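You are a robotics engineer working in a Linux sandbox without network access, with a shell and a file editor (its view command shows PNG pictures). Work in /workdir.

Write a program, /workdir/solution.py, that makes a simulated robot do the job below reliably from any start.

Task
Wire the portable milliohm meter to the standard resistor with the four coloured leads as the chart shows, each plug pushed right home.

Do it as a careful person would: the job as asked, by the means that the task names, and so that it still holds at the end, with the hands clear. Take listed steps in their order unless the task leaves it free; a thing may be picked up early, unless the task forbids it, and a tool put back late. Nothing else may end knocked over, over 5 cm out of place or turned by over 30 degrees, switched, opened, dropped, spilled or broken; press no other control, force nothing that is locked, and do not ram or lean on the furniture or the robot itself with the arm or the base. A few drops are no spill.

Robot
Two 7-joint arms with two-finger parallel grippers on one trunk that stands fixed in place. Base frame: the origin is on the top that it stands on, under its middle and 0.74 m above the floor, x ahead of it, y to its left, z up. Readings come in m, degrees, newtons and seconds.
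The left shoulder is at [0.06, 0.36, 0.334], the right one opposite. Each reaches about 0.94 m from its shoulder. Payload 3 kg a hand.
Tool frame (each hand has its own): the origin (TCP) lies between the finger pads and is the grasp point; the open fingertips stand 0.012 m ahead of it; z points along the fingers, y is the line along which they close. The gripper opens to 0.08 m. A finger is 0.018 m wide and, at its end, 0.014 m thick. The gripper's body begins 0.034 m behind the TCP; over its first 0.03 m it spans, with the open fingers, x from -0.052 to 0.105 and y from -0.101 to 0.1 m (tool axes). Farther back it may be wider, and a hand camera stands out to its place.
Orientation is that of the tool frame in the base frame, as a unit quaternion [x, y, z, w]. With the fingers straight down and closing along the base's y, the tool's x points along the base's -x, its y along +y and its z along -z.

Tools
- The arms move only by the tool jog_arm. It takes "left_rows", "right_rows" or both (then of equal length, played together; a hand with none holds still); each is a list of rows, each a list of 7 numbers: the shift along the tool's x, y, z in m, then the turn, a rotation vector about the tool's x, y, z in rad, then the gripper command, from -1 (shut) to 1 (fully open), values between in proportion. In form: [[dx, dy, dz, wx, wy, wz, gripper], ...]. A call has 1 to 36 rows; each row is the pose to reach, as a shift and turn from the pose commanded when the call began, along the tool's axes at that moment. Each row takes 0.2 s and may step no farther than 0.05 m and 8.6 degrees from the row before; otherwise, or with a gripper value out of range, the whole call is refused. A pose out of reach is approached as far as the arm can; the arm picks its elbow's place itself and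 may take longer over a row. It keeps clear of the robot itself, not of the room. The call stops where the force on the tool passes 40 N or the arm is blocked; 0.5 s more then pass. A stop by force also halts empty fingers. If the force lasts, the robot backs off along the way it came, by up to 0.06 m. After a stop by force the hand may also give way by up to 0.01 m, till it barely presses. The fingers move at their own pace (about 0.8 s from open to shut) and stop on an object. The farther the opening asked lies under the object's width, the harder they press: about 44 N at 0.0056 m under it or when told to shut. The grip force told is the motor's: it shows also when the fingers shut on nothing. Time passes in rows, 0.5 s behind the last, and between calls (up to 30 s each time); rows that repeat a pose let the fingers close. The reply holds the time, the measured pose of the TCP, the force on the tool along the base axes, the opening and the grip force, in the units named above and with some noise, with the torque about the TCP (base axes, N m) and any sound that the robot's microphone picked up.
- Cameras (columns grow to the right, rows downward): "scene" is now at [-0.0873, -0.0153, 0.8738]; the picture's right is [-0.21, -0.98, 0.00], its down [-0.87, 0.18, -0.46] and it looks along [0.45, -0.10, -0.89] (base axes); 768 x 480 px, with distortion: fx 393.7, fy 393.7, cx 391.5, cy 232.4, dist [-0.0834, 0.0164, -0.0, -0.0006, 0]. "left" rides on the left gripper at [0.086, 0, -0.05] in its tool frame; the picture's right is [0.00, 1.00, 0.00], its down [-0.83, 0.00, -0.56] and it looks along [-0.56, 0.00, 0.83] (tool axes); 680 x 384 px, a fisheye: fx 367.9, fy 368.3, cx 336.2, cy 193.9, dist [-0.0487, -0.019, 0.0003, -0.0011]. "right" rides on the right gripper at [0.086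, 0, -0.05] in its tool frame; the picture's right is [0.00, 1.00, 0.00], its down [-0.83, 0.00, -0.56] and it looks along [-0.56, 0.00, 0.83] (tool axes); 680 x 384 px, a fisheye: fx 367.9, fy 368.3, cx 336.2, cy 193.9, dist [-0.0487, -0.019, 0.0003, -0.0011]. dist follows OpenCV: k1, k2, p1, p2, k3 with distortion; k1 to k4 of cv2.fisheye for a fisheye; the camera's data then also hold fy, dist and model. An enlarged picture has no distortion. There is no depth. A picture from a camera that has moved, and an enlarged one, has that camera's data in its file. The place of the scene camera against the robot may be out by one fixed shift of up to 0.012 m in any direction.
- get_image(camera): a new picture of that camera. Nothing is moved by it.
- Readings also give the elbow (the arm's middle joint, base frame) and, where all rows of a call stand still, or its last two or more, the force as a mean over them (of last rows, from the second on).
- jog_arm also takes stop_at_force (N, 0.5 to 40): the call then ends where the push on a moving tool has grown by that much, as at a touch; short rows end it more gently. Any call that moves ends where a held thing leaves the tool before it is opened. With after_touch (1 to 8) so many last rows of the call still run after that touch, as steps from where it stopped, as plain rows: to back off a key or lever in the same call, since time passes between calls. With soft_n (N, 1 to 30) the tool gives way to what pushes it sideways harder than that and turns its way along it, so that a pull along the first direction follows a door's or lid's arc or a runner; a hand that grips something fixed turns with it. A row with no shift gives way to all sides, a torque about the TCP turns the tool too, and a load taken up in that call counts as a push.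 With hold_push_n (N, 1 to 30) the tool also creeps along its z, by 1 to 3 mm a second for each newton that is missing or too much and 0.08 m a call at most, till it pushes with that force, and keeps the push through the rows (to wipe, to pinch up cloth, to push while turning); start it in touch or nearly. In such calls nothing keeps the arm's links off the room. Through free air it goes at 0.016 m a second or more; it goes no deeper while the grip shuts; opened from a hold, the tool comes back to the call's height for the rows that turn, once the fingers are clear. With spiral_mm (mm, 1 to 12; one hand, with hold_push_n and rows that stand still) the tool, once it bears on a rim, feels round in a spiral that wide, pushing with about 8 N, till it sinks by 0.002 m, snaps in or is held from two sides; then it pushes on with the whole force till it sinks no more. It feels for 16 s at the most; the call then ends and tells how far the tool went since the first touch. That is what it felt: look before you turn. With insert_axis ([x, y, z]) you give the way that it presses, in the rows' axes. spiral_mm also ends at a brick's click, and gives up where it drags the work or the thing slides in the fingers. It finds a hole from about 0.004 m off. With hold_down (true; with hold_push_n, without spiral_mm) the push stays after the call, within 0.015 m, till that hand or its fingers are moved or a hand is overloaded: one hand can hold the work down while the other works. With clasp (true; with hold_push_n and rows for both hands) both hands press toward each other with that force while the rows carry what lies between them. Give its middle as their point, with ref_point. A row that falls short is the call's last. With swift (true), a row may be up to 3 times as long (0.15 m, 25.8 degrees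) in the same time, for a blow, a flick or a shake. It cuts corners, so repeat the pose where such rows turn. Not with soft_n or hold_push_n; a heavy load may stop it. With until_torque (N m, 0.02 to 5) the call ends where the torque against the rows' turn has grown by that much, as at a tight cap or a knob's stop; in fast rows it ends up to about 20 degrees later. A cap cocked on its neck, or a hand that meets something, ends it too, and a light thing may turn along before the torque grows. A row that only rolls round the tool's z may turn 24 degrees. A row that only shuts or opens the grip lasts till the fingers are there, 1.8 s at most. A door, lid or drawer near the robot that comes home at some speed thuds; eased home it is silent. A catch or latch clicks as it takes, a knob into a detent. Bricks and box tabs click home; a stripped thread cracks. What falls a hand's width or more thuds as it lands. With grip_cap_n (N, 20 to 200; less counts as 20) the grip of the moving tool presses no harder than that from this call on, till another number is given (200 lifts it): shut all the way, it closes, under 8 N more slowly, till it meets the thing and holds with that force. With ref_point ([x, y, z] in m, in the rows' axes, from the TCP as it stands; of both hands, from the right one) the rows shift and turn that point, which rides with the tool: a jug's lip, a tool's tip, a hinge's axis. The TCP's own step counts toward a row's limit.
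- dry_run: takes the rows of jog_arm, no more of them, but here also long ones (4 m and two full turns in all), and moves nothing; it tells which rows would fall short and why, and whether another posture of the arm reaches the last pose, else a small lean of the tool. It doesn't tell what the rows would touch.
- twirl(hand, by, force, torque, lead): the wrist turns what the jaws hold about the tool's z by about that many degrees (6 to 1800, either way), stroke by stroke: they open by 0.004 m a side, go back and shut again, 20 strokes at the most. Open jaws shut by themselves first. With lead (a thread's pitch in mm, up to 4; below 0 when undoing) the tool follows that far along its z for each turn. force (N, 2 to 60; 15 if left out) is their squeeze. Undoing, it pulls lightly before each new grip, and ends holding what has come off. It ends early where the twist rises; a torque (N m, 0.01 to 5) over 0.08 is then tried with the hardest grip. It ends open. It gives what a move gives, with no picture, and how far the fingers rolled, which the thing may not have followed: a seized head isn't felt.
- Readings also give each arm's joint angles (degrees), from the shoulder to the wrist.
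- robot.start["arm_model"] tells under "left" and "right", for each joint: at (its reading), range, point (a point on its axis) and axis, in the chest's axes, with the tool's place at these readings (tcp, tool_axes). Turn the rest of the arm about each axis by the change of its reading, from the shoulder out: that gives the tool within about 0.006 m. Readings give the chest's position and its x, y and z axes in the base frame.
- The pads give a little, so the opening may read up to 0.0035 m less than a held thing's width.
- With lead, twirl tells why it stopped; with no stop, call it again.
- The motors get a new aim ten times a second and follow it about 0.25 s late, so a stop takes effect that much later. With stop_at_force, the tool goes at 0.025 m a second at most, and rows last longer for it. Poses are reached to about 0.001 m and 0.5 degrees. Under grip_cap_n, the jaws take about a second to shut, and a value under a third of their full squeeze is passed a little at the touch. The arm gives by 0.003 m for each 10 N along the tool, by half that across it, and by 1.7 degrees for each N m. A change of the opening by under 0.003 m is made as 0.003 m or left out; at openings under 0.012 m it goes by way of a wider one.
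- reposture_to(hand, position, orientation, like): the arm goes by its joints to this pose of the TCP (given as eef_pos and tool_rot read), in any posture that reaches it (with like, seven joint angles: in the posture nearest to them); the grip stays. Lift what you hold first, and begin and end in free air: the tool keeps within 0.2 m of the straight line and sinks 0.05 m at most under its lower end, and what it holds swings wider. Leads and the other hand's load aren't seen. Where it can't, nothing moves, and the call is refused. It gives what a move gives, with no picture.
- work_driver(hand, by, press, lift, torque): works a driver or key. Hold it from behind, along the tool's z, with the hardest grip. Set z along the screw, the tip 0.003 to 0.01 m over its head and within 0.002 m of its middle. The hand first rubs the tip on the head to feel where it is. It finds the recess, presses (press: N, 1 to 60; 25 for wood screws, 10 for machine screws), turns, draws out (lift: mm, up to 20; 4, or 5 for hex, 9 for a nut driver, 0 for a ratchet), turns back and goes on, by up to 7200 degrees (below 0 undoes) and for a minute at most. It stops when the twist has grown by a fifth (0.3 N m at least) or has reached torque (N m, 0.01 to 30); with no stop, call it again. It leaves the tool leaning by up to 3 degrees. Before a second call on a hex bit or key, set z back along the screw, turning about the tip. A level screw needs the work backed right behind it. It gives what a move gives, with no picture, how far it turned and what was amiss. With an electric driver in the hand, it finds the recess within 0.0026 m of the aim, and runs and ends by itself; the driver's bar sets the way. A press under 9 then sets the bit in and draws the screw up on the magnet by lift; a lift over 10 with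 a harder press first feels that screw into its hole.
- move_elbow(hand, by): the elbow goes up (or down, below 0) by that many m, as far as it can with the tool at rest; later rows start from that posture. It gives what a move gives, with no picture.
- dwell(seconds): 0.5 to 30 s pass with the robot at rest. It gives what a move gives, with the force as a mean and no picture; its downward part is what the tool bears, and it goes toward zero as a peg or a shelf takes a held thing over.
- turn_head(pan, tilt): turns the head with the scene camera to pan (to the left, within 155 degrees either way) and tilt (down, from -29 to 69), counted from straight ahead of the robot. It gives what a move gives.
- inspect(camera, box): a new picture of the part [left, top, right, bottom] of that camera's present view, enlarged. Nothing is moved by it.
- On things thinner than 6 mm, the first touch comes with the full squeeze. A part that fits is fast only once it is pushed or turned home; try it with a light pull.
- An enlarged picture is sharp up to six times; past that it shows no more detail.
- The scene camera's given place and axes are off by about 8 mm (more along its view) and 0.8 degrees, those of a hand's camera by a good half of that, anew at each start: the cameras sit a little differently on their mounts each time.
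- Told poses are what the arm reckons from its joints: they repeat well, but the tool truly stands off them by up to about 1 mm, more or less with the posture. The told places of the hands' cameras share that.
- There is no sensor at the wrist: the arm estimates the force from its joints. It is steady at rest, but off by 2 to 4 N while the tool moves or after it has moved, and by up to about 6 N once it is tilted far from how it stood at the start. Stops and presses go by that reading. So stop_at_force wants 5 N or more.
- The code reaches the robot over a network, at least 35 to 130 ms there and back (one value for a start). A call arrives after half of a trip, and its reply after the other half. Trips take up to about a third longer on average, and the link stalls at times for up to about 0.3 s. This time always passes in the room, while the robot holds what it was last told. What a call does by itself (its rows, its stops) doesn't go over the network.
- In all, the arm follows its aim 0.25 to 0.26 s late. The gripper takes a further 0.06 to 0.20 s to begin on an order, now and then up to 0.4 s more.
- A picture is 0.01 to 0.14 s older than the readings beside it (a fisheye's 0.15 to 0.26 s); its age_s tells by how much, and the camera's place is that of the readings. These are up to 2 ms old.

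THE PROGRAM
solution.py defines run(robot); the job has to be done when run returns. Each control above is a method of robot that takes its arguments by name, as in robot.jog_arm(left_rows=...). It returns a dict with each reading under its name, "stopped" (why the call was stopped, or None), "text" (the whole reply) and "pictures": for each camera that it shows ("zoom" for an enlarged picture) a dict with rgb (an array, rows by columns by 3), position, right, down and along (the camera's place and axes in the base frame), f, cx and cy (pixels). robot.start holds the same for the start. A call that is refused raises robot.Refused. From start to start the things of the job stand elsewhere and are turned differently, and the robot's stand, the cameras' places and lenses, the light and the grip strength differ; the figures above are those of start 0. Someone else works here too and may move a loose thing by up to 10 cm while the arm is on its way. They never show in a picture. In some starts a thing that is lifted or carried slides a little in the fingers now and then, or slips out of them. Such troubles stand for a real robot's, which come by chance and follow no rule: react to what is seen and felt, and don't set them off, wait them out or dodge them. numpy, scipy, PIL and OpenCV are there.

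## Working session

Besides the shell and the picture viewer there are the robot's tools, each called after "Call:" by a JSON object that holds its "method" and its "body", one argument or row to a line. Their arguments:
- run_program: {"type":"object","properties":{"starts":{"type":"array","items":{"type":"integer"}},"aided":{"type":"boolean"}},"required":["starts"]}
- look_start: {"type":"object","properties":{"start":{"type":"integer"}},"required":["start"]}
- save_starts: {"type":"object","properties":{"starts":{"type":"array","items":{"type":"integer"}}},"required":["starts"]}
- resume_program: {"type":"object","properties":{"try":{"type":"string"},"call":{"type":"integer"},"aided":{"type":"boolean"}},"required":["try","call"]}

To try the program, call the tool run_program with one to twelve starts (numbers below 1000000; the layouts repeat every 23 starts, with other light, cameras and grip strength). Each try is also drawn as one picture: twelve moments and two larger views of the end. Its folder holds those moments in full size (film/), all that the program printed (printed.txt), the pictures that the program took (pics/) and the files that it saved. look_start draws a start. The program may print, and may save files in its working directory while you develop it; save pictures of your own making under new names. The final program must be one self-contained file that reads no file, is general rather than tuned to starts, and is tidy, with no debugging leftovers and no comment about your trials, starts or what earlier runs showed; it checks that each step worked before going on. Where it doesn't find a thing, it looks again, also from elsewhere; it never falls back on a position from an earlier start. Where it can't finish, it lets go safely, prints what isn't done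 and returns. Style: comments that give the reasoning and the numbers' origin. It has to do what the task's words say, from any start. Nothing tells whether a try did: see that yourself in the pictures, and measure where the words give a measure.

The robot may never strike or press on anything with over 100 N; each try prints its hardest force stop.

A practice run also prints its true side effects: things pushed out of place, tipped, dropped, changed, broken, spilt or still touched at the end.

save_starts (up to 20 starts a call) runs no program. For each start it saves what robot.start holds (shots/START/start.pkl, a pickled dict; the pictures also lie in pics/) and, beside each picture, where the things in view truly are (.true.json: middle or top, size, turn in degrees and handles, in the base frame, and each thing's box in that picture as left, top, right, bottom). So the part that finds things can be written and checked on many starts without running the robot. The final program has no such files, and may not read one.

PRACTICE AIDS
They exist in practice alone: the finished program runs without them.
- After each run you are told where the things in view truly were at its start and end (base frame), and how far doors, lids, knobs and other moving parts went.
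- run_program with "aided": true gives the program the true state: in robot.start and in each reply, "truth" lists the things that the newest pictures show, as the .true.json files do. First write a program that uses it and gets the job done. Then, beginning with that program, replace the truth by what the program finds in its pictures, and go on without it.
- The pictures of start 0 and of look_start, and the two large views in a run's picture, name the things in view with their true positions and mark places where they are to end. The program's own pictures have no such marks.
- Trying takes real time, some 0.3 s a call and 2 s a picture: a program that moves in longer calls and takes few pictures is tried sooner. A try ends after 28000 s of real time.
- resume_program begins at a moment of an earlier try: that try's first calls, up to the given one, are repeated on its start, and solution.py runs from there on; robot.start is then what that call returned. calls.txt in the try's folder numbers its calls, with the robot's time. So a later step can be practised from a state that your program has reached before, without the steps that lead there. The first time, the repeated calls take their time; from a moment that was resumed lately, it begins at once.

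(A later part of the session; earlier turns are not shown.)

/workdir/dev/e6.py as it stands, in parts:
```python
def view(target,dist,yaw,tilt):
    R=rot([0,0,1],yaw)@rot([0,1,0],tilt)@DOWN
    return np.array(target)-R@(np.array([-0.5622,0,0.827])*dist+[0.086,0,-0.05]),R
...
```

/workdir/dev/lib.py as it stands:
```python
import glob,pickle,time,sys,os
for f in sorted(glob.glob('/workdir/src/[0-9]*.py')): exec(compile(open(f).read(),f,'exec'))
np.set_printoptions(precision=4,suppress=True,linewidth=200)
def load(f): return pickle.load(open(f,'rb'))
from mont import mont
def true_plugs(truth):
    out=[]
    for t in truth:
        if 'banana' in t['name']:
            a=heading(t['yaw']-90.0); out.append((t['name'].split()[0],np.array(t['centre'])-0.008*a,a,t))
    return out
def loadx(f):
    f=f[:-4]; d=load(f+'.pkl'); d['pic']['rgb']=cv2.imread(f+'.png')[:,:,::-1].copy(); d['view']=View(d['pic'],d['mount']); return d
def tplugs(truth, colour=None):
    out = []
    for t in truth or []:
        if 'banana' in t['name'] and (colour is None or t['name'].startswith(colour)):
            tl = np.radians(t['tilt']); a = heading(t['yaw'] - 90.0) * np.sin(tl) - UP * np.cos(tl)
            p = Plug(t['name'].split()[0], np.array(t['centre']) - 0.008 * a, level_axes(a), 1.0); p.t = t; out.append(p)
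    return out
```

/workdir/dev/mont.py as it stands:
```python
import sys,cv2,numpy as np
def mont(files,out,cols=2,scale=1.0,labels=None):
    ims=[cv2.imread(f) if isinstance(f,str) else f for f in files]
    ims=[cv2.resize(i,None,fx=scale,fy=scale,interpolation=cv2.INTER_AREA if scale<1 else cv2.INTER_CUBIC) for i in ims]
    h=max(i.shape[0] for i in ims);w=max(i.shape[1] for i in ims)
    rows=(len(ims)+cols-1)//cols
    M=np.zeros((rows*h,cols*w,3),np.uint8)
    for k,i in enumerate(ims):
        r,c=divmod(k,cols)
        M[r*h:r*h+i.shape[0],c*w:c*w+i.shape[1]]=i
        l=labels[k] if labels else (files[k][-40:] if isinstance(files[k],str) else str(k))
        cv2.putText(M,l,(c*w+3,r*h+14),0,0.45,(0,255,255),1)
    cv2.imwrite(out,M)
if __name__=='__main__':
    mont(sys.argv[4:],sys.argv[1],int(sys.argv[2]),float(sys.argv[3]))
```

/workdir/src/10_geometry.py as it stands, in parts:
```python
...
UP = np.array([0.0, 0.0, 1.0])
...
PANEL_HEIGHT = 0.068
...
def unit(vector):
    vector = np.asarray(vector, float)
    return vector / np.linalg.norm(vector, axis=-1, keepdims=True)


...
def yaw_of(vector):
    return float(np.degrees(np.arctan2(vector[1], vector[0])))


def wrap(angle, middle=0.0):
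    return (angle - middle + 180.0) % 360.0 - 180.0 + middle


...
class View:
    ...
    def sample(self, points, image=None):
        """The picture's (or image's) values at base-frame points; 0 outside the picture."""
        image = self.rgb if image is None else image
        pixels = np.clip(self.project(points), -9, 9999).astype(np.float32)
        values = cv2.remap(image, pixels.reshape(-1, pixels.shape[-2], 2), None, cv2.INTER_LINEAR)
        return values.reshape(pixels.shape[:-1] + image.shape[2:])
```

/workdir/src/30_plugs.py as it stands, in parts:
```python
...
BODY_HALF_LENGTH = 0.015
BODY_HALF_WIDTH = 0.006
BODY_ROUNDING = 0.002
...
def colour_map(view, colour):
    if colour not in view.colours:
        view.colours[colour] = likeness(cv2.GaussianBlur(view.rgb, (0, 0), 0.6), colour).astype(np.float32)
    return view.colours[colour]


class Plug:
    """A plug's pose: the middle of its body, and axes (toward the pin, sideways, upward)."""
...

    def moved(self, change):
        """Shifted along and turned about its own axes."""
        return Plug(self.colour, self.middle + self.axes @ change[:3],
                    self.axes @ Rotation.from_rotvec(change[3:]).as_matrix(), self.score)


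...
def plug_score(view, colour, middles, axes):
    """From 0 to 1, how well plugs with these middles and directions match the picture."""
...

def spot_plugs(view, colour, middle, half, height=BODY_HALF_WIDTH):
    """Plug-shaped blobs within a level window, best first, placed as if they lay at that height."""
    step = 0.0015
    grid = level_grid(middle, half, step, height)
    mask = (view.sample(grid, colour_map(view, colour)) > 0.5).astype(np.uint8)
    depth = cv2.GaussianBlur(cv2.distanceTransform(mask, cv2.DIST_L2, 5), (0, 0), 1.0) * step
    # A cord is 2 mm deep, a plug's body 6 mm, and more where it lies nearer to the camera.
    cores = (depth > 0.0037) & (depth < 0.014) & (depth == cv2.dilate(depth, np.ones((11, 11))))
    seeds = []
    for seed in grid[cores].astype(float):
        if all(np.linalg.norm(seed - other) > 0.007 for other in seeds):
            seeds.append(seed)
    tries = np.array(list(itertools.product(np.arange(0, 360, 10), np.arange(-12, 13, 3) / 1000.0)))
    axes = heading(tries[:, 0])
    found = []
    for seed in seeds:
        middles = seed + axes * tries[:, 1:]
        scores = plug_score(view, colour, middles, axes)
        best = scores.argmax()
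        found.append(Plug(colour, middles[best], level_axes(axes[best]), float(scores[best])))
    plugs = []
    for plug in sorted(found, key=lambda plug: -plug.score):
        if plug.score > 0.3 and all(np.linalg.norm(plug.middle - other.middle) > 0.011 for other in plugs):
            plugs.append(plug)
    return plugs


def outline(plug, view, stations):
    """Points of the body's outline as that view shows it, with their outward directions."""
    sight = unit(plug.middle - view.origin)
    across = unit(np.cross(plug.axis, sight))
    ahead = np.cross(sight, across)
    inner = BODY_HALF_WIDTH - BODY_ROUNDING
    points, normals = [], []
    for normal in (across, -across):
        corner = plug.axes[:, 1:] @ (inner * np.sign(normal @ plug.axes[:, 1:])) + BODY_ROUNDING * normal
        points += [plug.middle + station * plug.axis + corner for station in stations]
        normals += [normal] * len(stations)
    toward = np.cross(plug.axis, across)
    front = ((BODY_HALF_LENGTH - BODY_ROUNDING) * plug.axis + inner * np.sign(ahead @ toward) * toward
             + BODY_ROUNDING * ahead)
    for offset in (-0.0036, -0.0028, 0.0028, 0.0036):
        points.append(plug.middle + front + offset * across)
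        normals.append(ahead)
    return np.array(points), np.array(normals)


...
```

View /tmp/m.png

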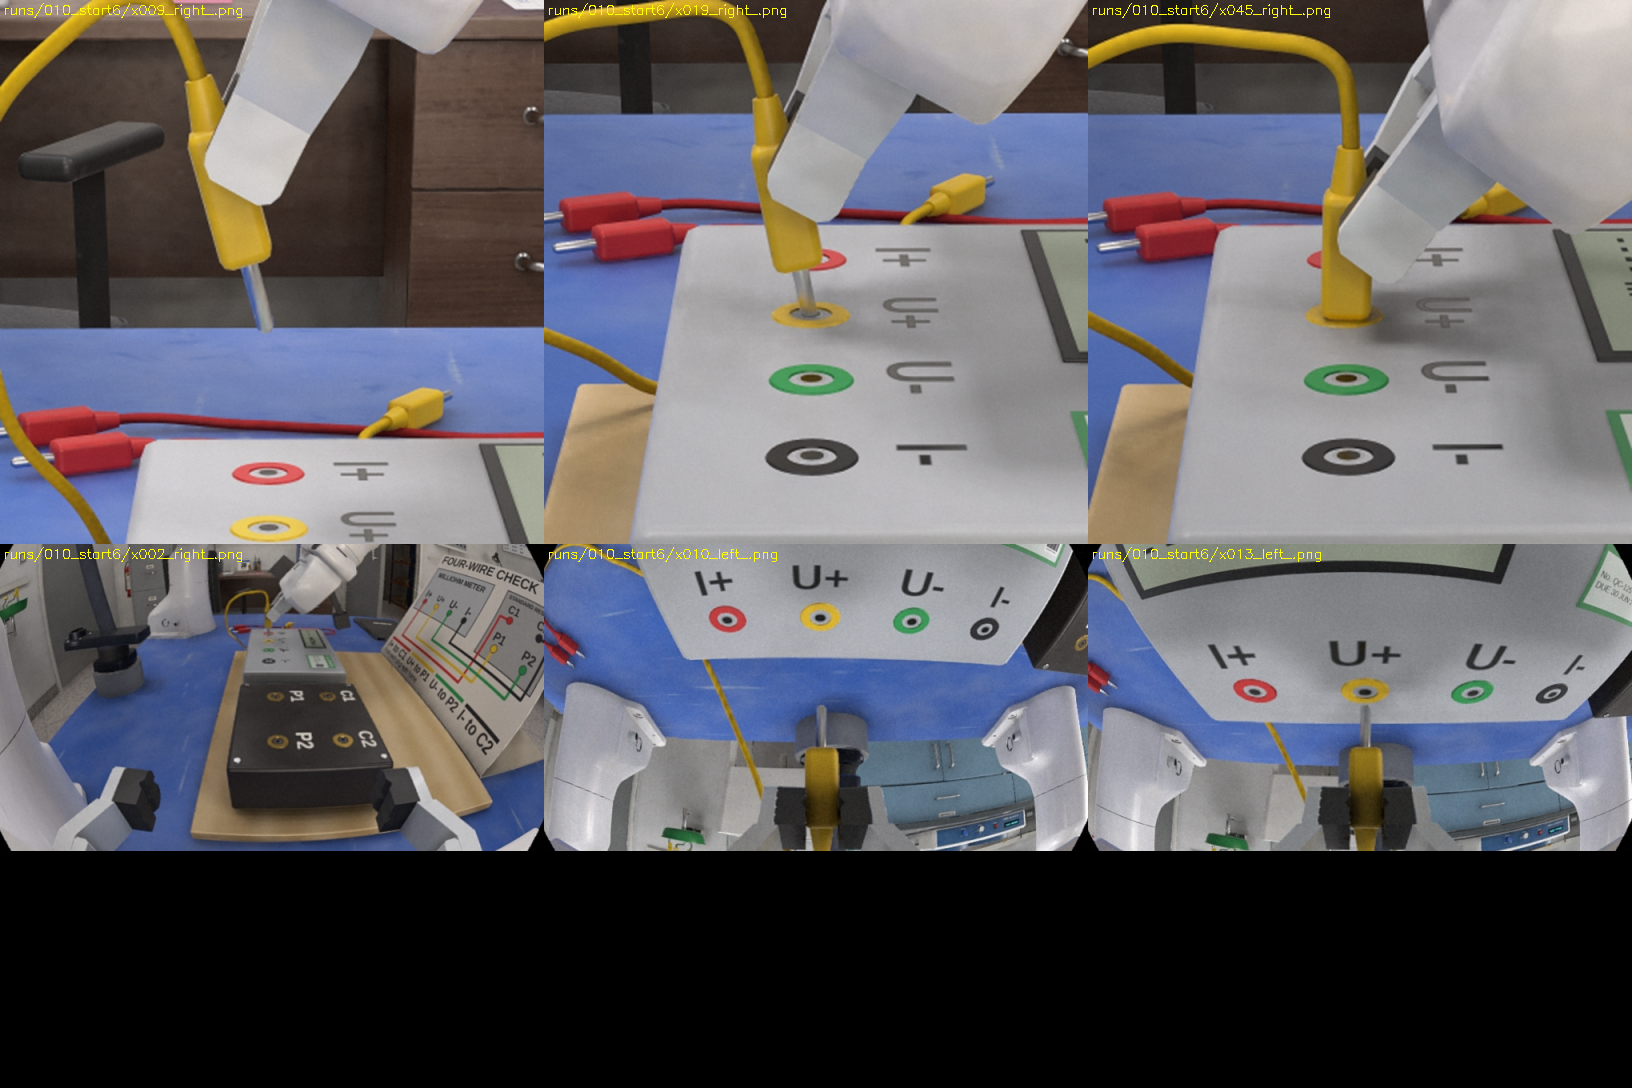

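```bash
cd /workdir && python3 - <<'E'
s=open('src/30_plugs.py').read()
head=s[:s.index('def outline(')]
head=head.replace('''    def moved(self, change):
        """Shifted along and turned about its own axes."""
        return Plug(self.colour, self.middle + self.axes @ change[:3],
                    self.axes @ Rotation.from_rotvec(change[3:]).as_matrix(), self.score)
''','''    def out_of(self, origin, axes):
        """This plug, given in a frame with that origin and those axes, in the frame round it."""
        return Plug(self.colour, origin + axes @ self.middle, axes @ self.axes, self.score)

    def into(self, origin, axes):
        return self.out_of(-origin @ axes, axes.T)
''')
tail='''def outline(plug, view):
    """The body's two sides and its front as that view shows them: points from the body's middle,
    and their outward directions."""
    sight = unit(plug.middle - view.origin)
    across = unit(np.cross(plug.axis, sight))
    ahead, toward = np.cross(sight, across), np.cross(plug.axis, across)
    inner = BODY_HALF_WIDTH - BODY_ROUNDING
    half_width = inner * np.abs(across @ plug.axes).sum() + BODY_ROUNDING
    sides = [(station * plug.axis + half_width * normal, normal)
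             for normal in (across, -across) for station in np.linspace(-0.012, 0.012, 11)]
    edge = ((BODY_HALF_LENGTH - BODY_ROUNDING) * plug.axis + inner * np.sign(ahead @ toward) * toward
            + BODY_ROUNDING * ahead)
    front = [(edge + offset * across, ahead) for offset in np.linspace(-0.0036, 0.0036, 7)]
    return np.array(sides), np.array(front)


def edge_contrast(view, colour, points, normals):
    """From -1 to 1, how sharply the colour ends at an outline (the last axis but one)."""
    steps = normals[..., None, :] * np.linspace(0.0002, 0.0014, 4)[:, None]
    inside, outside = (view.sample(points[..., None, :] + way * steps, colour_map(view, colour))
                       for way in (-1, 1))
    return (inside - outside).mean((-1, -2))


def fit_plug(view, plug, normal, reach, turn):
    """Slides (within reach) and turns (within turn, degrees) the plug in the plane square to
    normal until its outline fits the view. Its score is then the contrast of that outline."""
    across = np.cross(normal, plug.axis)
    middle, axes = plug.middle, plug.axes
    for span, angle in ((reach, turn), (reach / 5, turn / 5)):
        sides, front = outline(Plug(plug.colour, middle, axes), view)
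        turns = Rotation.from_rotvec(np.radians(np.linspace(-angle, angle, 21))[:, None] * normal).as_matrix()
        shifts = np.linspace(-span, span, 21)[:, None] * across
        points, normals = np.einsum("tij,pkj->ktpi", turns, sides)
        contrast = edge_contrast(view, plug.colour, middle + shifts[:, None, None] + points, normals)
        shift, turned = np.unravel_index(contrast.argmax(), contrast.shape)
        middle, axes = middle + shifts[shift], turns[turned] @ axes
        points, normals = np.einsum("ij,pkj->kpi", turns[turned], front)
        slides = np.linspace(-span, span, 41)[:, None] * axes[:, 0]
        ending = edge_contrast(view, plug.colour, middle + slides[:, None] + points, normals)
        if ending.max() > 0.25:
            middle = middle + slides[ending.argmax()]
    return Plug(plug.colour, middle, axes, float(contrast.max()))


def locate_plugs(views, colour, middle, half):
    """The plugs that two views agree on, best first. Where their lines of sight meet tells a
    plug's height, and rules out look-alikes on the floor or on the hand itself."""
    plugs = []
    heights = np.arange(-0.002, PANEL_HEIGHT + 0.02, 0.002)[:, None]
    for first, second in (views, views[::-1]):
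        for blob in spot_plugs(first, colour, middle, half):
            sight = blob.middle - first.origin
            middles = first.origin + sight * (heights - first.origin[2]) / sight[2]
            axes = np.broadcast_to(blob.axis, middles.shape)
            scores = np.sqrt(plug_score(first, colour, middles, axes) * plug_score(second, colour, middles, axes))
            weights = np.maximum(scores - 0.8 * scores.max(), 0.0) + 1e-9
            plugs.append(Plug(colour, np.average(middles, 0, weights), blob.axes, float(scores.max())))
    return distinct(plugs)
'''
head=head.replace('''    plugs = []
    for plug in sorted(found, key=lambda plug: -plug.score):
        if plug.score > 0.3 and all(np.linalg.norm(plug.middle - other.middle) > 0.011 for other in plugs):
            plugs.append(plug)
    return plugs
''','''    return distinct(found)
''')
head=head.replace('''def spot_plugs(''','''def distinct(found):
    """The likely ones among finds, best first and each once. A cord across a plug halves its score."""
    plugs = []
    for plug in sorted(found, key=lambda plug: -plug.score):
        if plug.score > 0.3 and all(np.linalg.norm(plug.middle - other.middle) > 0.011 for other in plugs):
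            plugs.append(plug)
    return plugs


def spot_plugs(''')
open('src/30_plugs.py','w').write(head+tail)
s=open('src/10_geometry.py').read()
s=s.replace('''        values = cv2.remap(image, pixels.reshape(-1, pixels.shape[-2], 2), None, cv2.INTER_LINEAR)
''','''        values = cv2.remap(image, pixels.reshape(len(pixels), -1, 2), None, cv2.INTER_LINEAR)
''')
open('src/10_geometry.py','w').write(s)
E
cd dev; cat > t8.py <<'E'
from lib import *
for f in sorted(glob.glob('../runs/009_*/x*_pre.png')):
    tag=f.split('/')[-1][5:-8]; h=tag.split('_')[0]; col=tag.split('_')[1][:-1]
    d=loadx(f); v=d['view']; p=np.array(d['state'][h+'_eef_pos'])
    T=min(tplugs(d['truth'],col),key=lambda q:np.linalg.norm(q.middle-p))
    t=time.time()
    b=spot_plugs(v,col,T.middle,(0.03,0.03))
    if not b: print(f,'none'); continue
    b=min(b,key=lambda q:np.linalg.norm(q.middle-T.middle)); q=fit_plug(v,b,UP,0.005,12)
    print(f[8:],'%.2f %.2f'%(b.score,q.score),((q.middle-T.middle)@T.axes*1000).round(1),'%.1f'%wrap(yaw_of(q.axis)-yaw_of(T.axis)),'%.2f'%(time.time()-t))
d=loadx('../runs/010_start6/x009_right_.png'); p=np.array(d['state']['left_eef_pos']); R=Rotation.from_quat(d['state']['left_tool_rot']).as_matrix()
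for th in (30,42,54):
    a=np.array([np.sin(np.radians(th)),0,np.cos(np.radians(th))]); A=np.c_[a,[0,-1,0],np.cross(a,[0,-1,0])]
    pl=Plug('yellow',[0.001,0,0.0163],A).out_of(p,R); q=fit_plug(d['view'],pl,R[:,1],0.008,25).into(p,R)
    print(q.middle,np.degrees(np.arctan2(q.axis[0],q.axis[2])),q.score)
E
python3 t8.py
```

```text
009_start0/x031_left_yellow0_pre.png 1.00 1.00 [-1.3 -1.5  0. ] 0.3 0.03
009_start0/x066_right_green0_pre.png 1.00 1.00 [ 0.1 -0.1  0. ] 0.3 0.04
009_start0/x090_left_red0_pre.png 0.98 1.00 [-2.4 -2.1  0. ] 0.6 0.02
009_start0/x126_right_black0_pre.png 0.96 0.65 [-1.1 -0.2  0. ] 0.1 0.03
009_start0/x144_right_black1_pre.png 0.79 0.53 [-0.2  0.5  0. ] -0.3 0.02
009_start1/x031_left_yellow0_pre.png 1.00 0.99 [-0.1 -0.6  0. ] -0.1 0.02
009_start1/x066_right_green0_pre.png 1.00 1.00 [0.6 0.6 0. ] -0.0 0.02
009_start13/x033_left_yellow0_pre.png 1.00 0.99 [-0.8 -0.5  0. ] -0.6 0.02
009_start17/x031_left_yellow0_pre.png 1.00 1.00 [-0.  -0.8  0. ] -0.2 0.02
009_start17/x059_left_yellow1_pre.png 1.00 0.98 [15.4 -0.7  0. ] 172.4 0.02
009_start17/x089_right_green0_pre.png 1.00 0.92 [ 2.4 -0.3  0. ] 0.1 0.02
009_start17/x124_left_red0_pre.png 1.00 1.00 [-1.5 -0.6  0. ] -0.3 0.02
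009_start17/x159_right_black0_pre.png 1.00 0.80 [1.5 0.8 0. ] 1.0 0.02
009_start3/x031_left_yellow0_pre.png 1.00 0.99 [-0. -1.  0.] -0.1 0.02
009_start3/x066_right_green0_pre.png 0.93 0.98 [-0.5  0.1  0. ] 0.1 0.02
009_start3/x082_right_green1_pre.png 1.00 0.97 [-1.  -1.2  0. ] -0.1 0.02
009_start3/x111_left_red0_pre.png 0.74 0.82 [-1.  -1.8  0. ] 0.2 0.02
009_start3/x140_left_red1_pre.png 0.75 1.00 [-0.  -1.2  0. ] -0.2 0.02
009_start3/x157_right_black0_pre.png 1.00 0.92 [-0.6 -0.9  0. ] 0.3 0.02
009_start6/x031_left_yellow0_pre.png 0.98 0.99 [-0.2 -0.8  0. ] 0.1 0.02
009_start6/x065_right_green0_pre.png 1.00 0.98 [ 0. -0.  0.] -0.0 0.02
009_start6/x093_right_green1_pre.png 1.00 0.98 [-0.9 -3.6  0. ] 29.8 0.02
009_start6/x117_left_red0_pre.png 1.00 0.99 [ 0.1 -0.9  0. ] 0.6 0.02
009_start6/x151_right_black0_pre.png 0.86 0.79 [-0.7 -0.5  0. ] -0.1 0.02
009_start8/x033_left_yellow0_pre.png 1.00 0.99 [-0.3 -0.6  0. ] 0.6 0.02
009_start9/x031_left_yellow0_pre.png 1.00 0.98 [-0.  -0.5  0. ] -0.1 0.02
[ 0.001  -0.      0.0163] 41.99999999999999 0.47356197237968445
[ 0.001  -0.      0.0163] 42.00000000000001 0.47533780336380005
[ 0.001  -0.      0.0163] 42.00000000000001 0.4768116772174835
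```

```bash
cd /workdir && ls src dev runs && cat src/10_geometry.py src/20_sockets.py
```

```text
dev:
base0.py
cam0.py
e1.py
e2.py
e3.py
e4.py
e5.py
e6.py
e7.py
e8.py
kin0.py
lib.py
mk.sh
mont.py
mounts8.pkl
t1.py
t2.py
t3.py
t4.py
t5.py
t6.py
t7.py
t8.py
wrap.py

runs:
003_start0
004_start0
005_start0
006_start0
007_start0
008_start1
008_start13
008_start21
008_start4
008_start7
008_start9
009_start0
009_start1
009_start13
009_start17
009_start3
009_start6
009_start8
009_start9
010_start6

src:
10_geometry.py
20_sockets.py
30_plugs.py
40_arms.py
import itertools

import cv2
import numpy as np
from scipy.optimize import least_squares
from scipy.spatial.transform import Rotation

UP = np.array([0.0, 0.0, 1.0])

# The chart: lead colour -> (socket of the meter, socket of the resistor).
CHART = {"red": ("I+", "C1"), "yellow": ("U+", "P1"), "green": ("U-", "P2"), "black": ("I-", "C2")}

# Sizes of the parts (m), measured in enlarged pictures. A panel's frame has its origin in the
# panel's middle, x toward the top of its lettering and y to the reader's left.
PANEL_HEIGHT = 0.068
BOARD_HEIGHT = 0.012
PANEL_HALF = {"meter": (0.070, 0.105), "resistor": (0.070, 0.075)}
SOCKETS = {
    "I+": ("meter", "red", (-0.035, 0.0675)),
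    "U+": ("meter", "yellow", (-0.035, 0.0225)),
    "U-": ("meter", "green", (-0.035, -0.0225)),
    "I-": ("meter", "black", (-0.035, -0.0675)),
    "C1": ("resistor", "brass", (0.030, 0.040)),
    "P1": ("resistor", "brass", (-0.028, 0.040)),
    "C2": ("resistor", "brass", (0.030, -0.040)),
    "P2": ("resistor", "brass", (-0.028, -0.040)),
}
COLLAR_RADIUS = 0.0093
COLLAR_HEIGHT = PANEL_HEIGHT + 0.0004


# ---------------------------------------------------------------------------- geometry

def unit(vector):
    vector = np.asarray(vector, float)
    return vector / np.linalg.norm(vector, axis=-1, keepdims=True)


def heading(yaw):
    """The level unit vector of a direction given in degrees from x toward y."""
    yaw = np.radians(yaw)
    return np.stack([np.cos(yaw), np.sin(yaw), np.zeros_like(yaw)], -1)


def yaw_of(vector):
    return float(np.degrees(np.arctan2(vector[1], vector[0])))


def wrap(angle, middle=0.0):
    return (angle - middle + 180.0) % 360.0 - 180.0 + middle


def turn2d(yaw):
    cos, sin, _ = heading(yaw)
    return np.array([[cos, -sin], [sin, cos]])


def on_panel(pose, local, height=COLLAR_HEIGHT):
    """Base-frame points of panel-frame points, for a panel at pose (x, y, yaw)."""
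    flat = np.asarray(local) @ turn2d(pose[2]).T + pose[:2]
    return np.concatenate([flat, np.full(flat.shape[:-1] + (1,), height)], -1)


def ramp(value, low, high):
    return np.clip((value - low) / (high - low), 0.0, 1.0)


def level_grid(middle, half, step, height, yaw=0.0):
    """A raster of points on a level plane: rows run along its x, columns along its y."""
    along_x, along_y = (np.arange(-round(h / step), round(h / step) + 1) * step for h in half)
    local = np.stack(np.meshgrid(along_x, along_y, indexing="ij"), -1)
    return on_panel(np.array([middle[0], middle[1], yaw]), local, height).astype(np.float32)


class View:
    """A picture with its camera. mount is that camera's error (shift, turn) in its own axes."""

    def __init__(self, picture, mount=np.zeros(6)):
        self.picture = picture
        self.rgb = np.asarray(picture["rgb"], np.float32)
        told = np.column_stack([picture["right"], picture["down"], picture["along"]])
        self.origin = np.asarray(picture["position"]) + told @ mount[:3]
        self.axes = told @ Rotation.from_rotvec(mount[3:]).as_matrix()
        self.focal = np.array([picture["f"], picture.get("fy", picture["f"])])
        self.centre = np.array([picture["cx"], picture["cy"]])
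        self.size = np.array(self.rgb.shape[1::-1])
        self.colours = {}

    def project(self, points):
        local = (np.asarray(points) - self.origin) @ self.axes
        flat = local[..., :2] / np.maximum(local[..., 2:], 1e-4)
        model, dist = self.picture.get("model"), self.picture.get("dist")
        if dist is not None:
            radius = np.maximum(np.hypot(flat[..., :1], flat[..., 1:]), 1e-9)
            if model == "fisheye":
                angle = np.arctan(radius)
                flat = flat * (angle / radius * np.polyval([*dist[::-1], 1.0], angle * angle))
            else:
                # The tangential terms come to less than a pixel.
                flat = flat * np.polyval([dist[4], dist[1], dist[0], 1.0], radius * radius)
        return flat * self.focal + self.centre

    def shows(self, points, margin=2):
        pixels = self.project(points)
        return np.all((pixels > margin) & (pixels < self.size - 1 - margin), -1)

    def sample(self, points, image=None):
        """The picture's (or image's) values at base-frame points; 0 outside the picture."""
        image = self.rgb if image is None else image
        pixels = np.clip(self.project(points), -9, 9999).astype(np.float32)
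        values = cv2.remap(image, pixels.reshape(len(pixels), -1, 2), None, cv2.INTER_LINEAR)
        return values.reshape(pixels.shape[:-1] + image.shape[2:])


# ---------------------------------------------------------------------------- sockets

def peak_offset(profiles):
    """Sub-sample place of each row's maximum, by a parabola through its three top values."""
    rows = np.arange(len(profiles))
    top = np.clip(profiles.argmax(1), 1, profiles.shape[1] - 2)
    before, at, after = (profiles[rows, top + k] for k in (-1, 0, 1))
    return top + np.clip(0.5 * (before - after) / np.minimum(before - 2 * at + after, -1e-9), -1, 1)


def fit_collar(view, guess):
    """Fits a circle to a collar's outer edge. Gives its middle and the share of the edge seen."""
    spokes = heading(np.arange(0.0, 360.0, 7.5))
    step = 0.0002
    radii = COLLAR_RADIUS + np.arange(-12, 13) * step
    middle = np.array([guess[0], guess[1], COLLAR_HEIGHT])
    for _ in range(2):
        colours = view.sample(middle + spokes[:, None] * radii[:, None])
        contrast = unit(np.median(colours[:, -1] - colours[:, 0], 0) + 1e-6)
        edge = (peak_offset(np.gradient(colours @ contrast, axis=1)) - 12) * step
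        terms = np.column_stack([spokes[:, :2], np.ones(len(spokes))])
        weight = np.ones(len(spokes))
        for _ in range(6):
            fit = np.linalg.lstsq(terms * weight[:, None], edge * weight, rcond=None)[0]
            miss = np.abs(edge - terms @ fit)
            weight = 1.0 / (1.0 + (miss / 0.0004) ** 2)
        middle[:2] += fit[:2]
    return middle, float(np.mean(miss < 0.0005)) * (abs(fit[2]) < 0.001)


def collar_kind(ring, panel):
    """Names a collar from its colour against that of the panel round it."""
    red, green, blue = ring / (panel + 1.0)
    if red + green > 2.7 or (red > 1.25 * blue and green > 1.1 * blue and blue > 0.85):
        return "brass"
    if red > 1.3 * green:
        return "red"
    if green > 1.15 * red:
        return "green"
    return "yellow" if green > 1.15 * blue else "black"


def find_collars(view, middle, half):
    """All free socket collars within a level window, as (middle, kind)."""
    step = 0.001
    grid = level_grid(middle, half, step, COLLAR_HEIGHT)
    plan = view.sample(grid)
    radius = np.hypot(*np.mgrid[-14:15, -14:15]) * step
    zones = []
    # A collar is an even ring from 5 to 9.3 mm, on an even panel, round a middle of another colour.
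    for inner, outer in ((0.0, 0.004), (0.006, 0.0083), (0.0108, 0.0128)):
        kernel = ((radius >= inner) & (radius <= outer)).astype(np.float32)
        kernel /= kernel.sum()
        mean = cv2.filter2D(plan, -1, kernel)
        zones.append((mean, (cv2.filter2D(plan * plan, -1, kernel) - mean * mean).sum(2)))
    (core, _), (ring, ring_spread), (panel, panel_spread) = zones
    contrast = np.minimum(((ring - panel) ** 2).sum(2), 6.0 * ((ring - core) ** 2).sum(2))
    score = contrast / (ring_spread + panel_spread + 100.0)
    collars = []
    for row, col in np.argwhere((score > 1.2) & (score == cv2.dilate(score, np.ones((15, 15))))):
        place, seen = fit_collar(view, grid[row, col])
        if seen > 0.7:
            collars.append((place, collar_kind(ring[row, col], panel[row, col])))
    return collars


def match_panel(view, collars, panel):
    """The pose of a panel all of whose four sockets are among the collars, or None."""
    names = [name for name in SOCKETS if SOCKETS[name][0] == panel]
    layout = np.array([SOCKETS[name][2] for name in names])
    poses = []
    for (first, _), (last, _) in itertools.permutations(collars, 2):
        yaw = wrap(yaw_of(last - first) - yaw_of(layout[-1] - layout[0]))
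        pose = np.array([*((first + last)[:2] - turn2d(yaw) @ (layout[0] + layout[-1])) / 2, yaw])
        nearest = [min(collars, key=lambda collar: np.linalg.norm(collar[0] - place))
                   for place in on_panel(pose, layout)]
        misses = np.linalg.norm([place for place, _ in nearest] - on_panel(pose, layout), axis=1)
        # Glare may bleach one collar's colour.
        alike = sum(kind == SOCKETS[name][1] for (_, kind), name in zip(nearest, names))
        if misses.max() < 0.005 and alike >= 3:
            poses.append(pose)

    def lettering(pose):
        # The resistor's sockets fit both ways round; each label stands 20 mm above its socket.
        labels = on_panel(pose, layout + (0.020, 0.0))
        return sum(view.sample(level_grid(label, (0.007, 0.010), 0.001, PANEL_HEIGHT, pose[2])).std()
                   for label in labels)

    return max(poses, key=lettering, default=None)


def calibrate(sightings, panels):
    """Solves for a hand camera's mounting error and the panels' poses from (picture, socket, pixel).

    The sockets stand still while the hand turns over them, so what seems to move is that error.
    """
    def unpack(values):
        return values[:6], dict(zip(panels, values[6:].reshape(-1, 3)))

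    def misses(values):
        mount, poses = unpack(values)
        # Priors from the stated mounting errors (about 5 mm, more along the view, and half a
        # degree); a sighting is good to 0.5 mm, as the arm's own reckoning is.
        out = [mount[:3] / (0.0035, 0.0035, 0.006), mount[3:] / 0.006]
        for picture, names, pixels in sightings:
            view = View({**picture, "rgb": np.zeros((1, 1, 3))}, mount)
            places = np.array([on_panel(poses[SOCKETS[n][0]], SOCKETS[n][2]) for n in names])
            metres = np.linalg.norm(places - view.origin, axis=1, keepdims=True) / view.focal
            out.append(((view.project(places) - pixels) * metres / 0.0005).ravel())
        return np.concatenate(out)

    start = np.concatenate([np.zeros(6), *panels.values()])
    fit = least_squares(misses, start, loss="soft_l1", f_scale=2.0, x_scale="jac")
    return (*unpack(fit.x), 0.0005 * float(np.sqrt(np.mean(fit.fun[6:] ** 2))))
```

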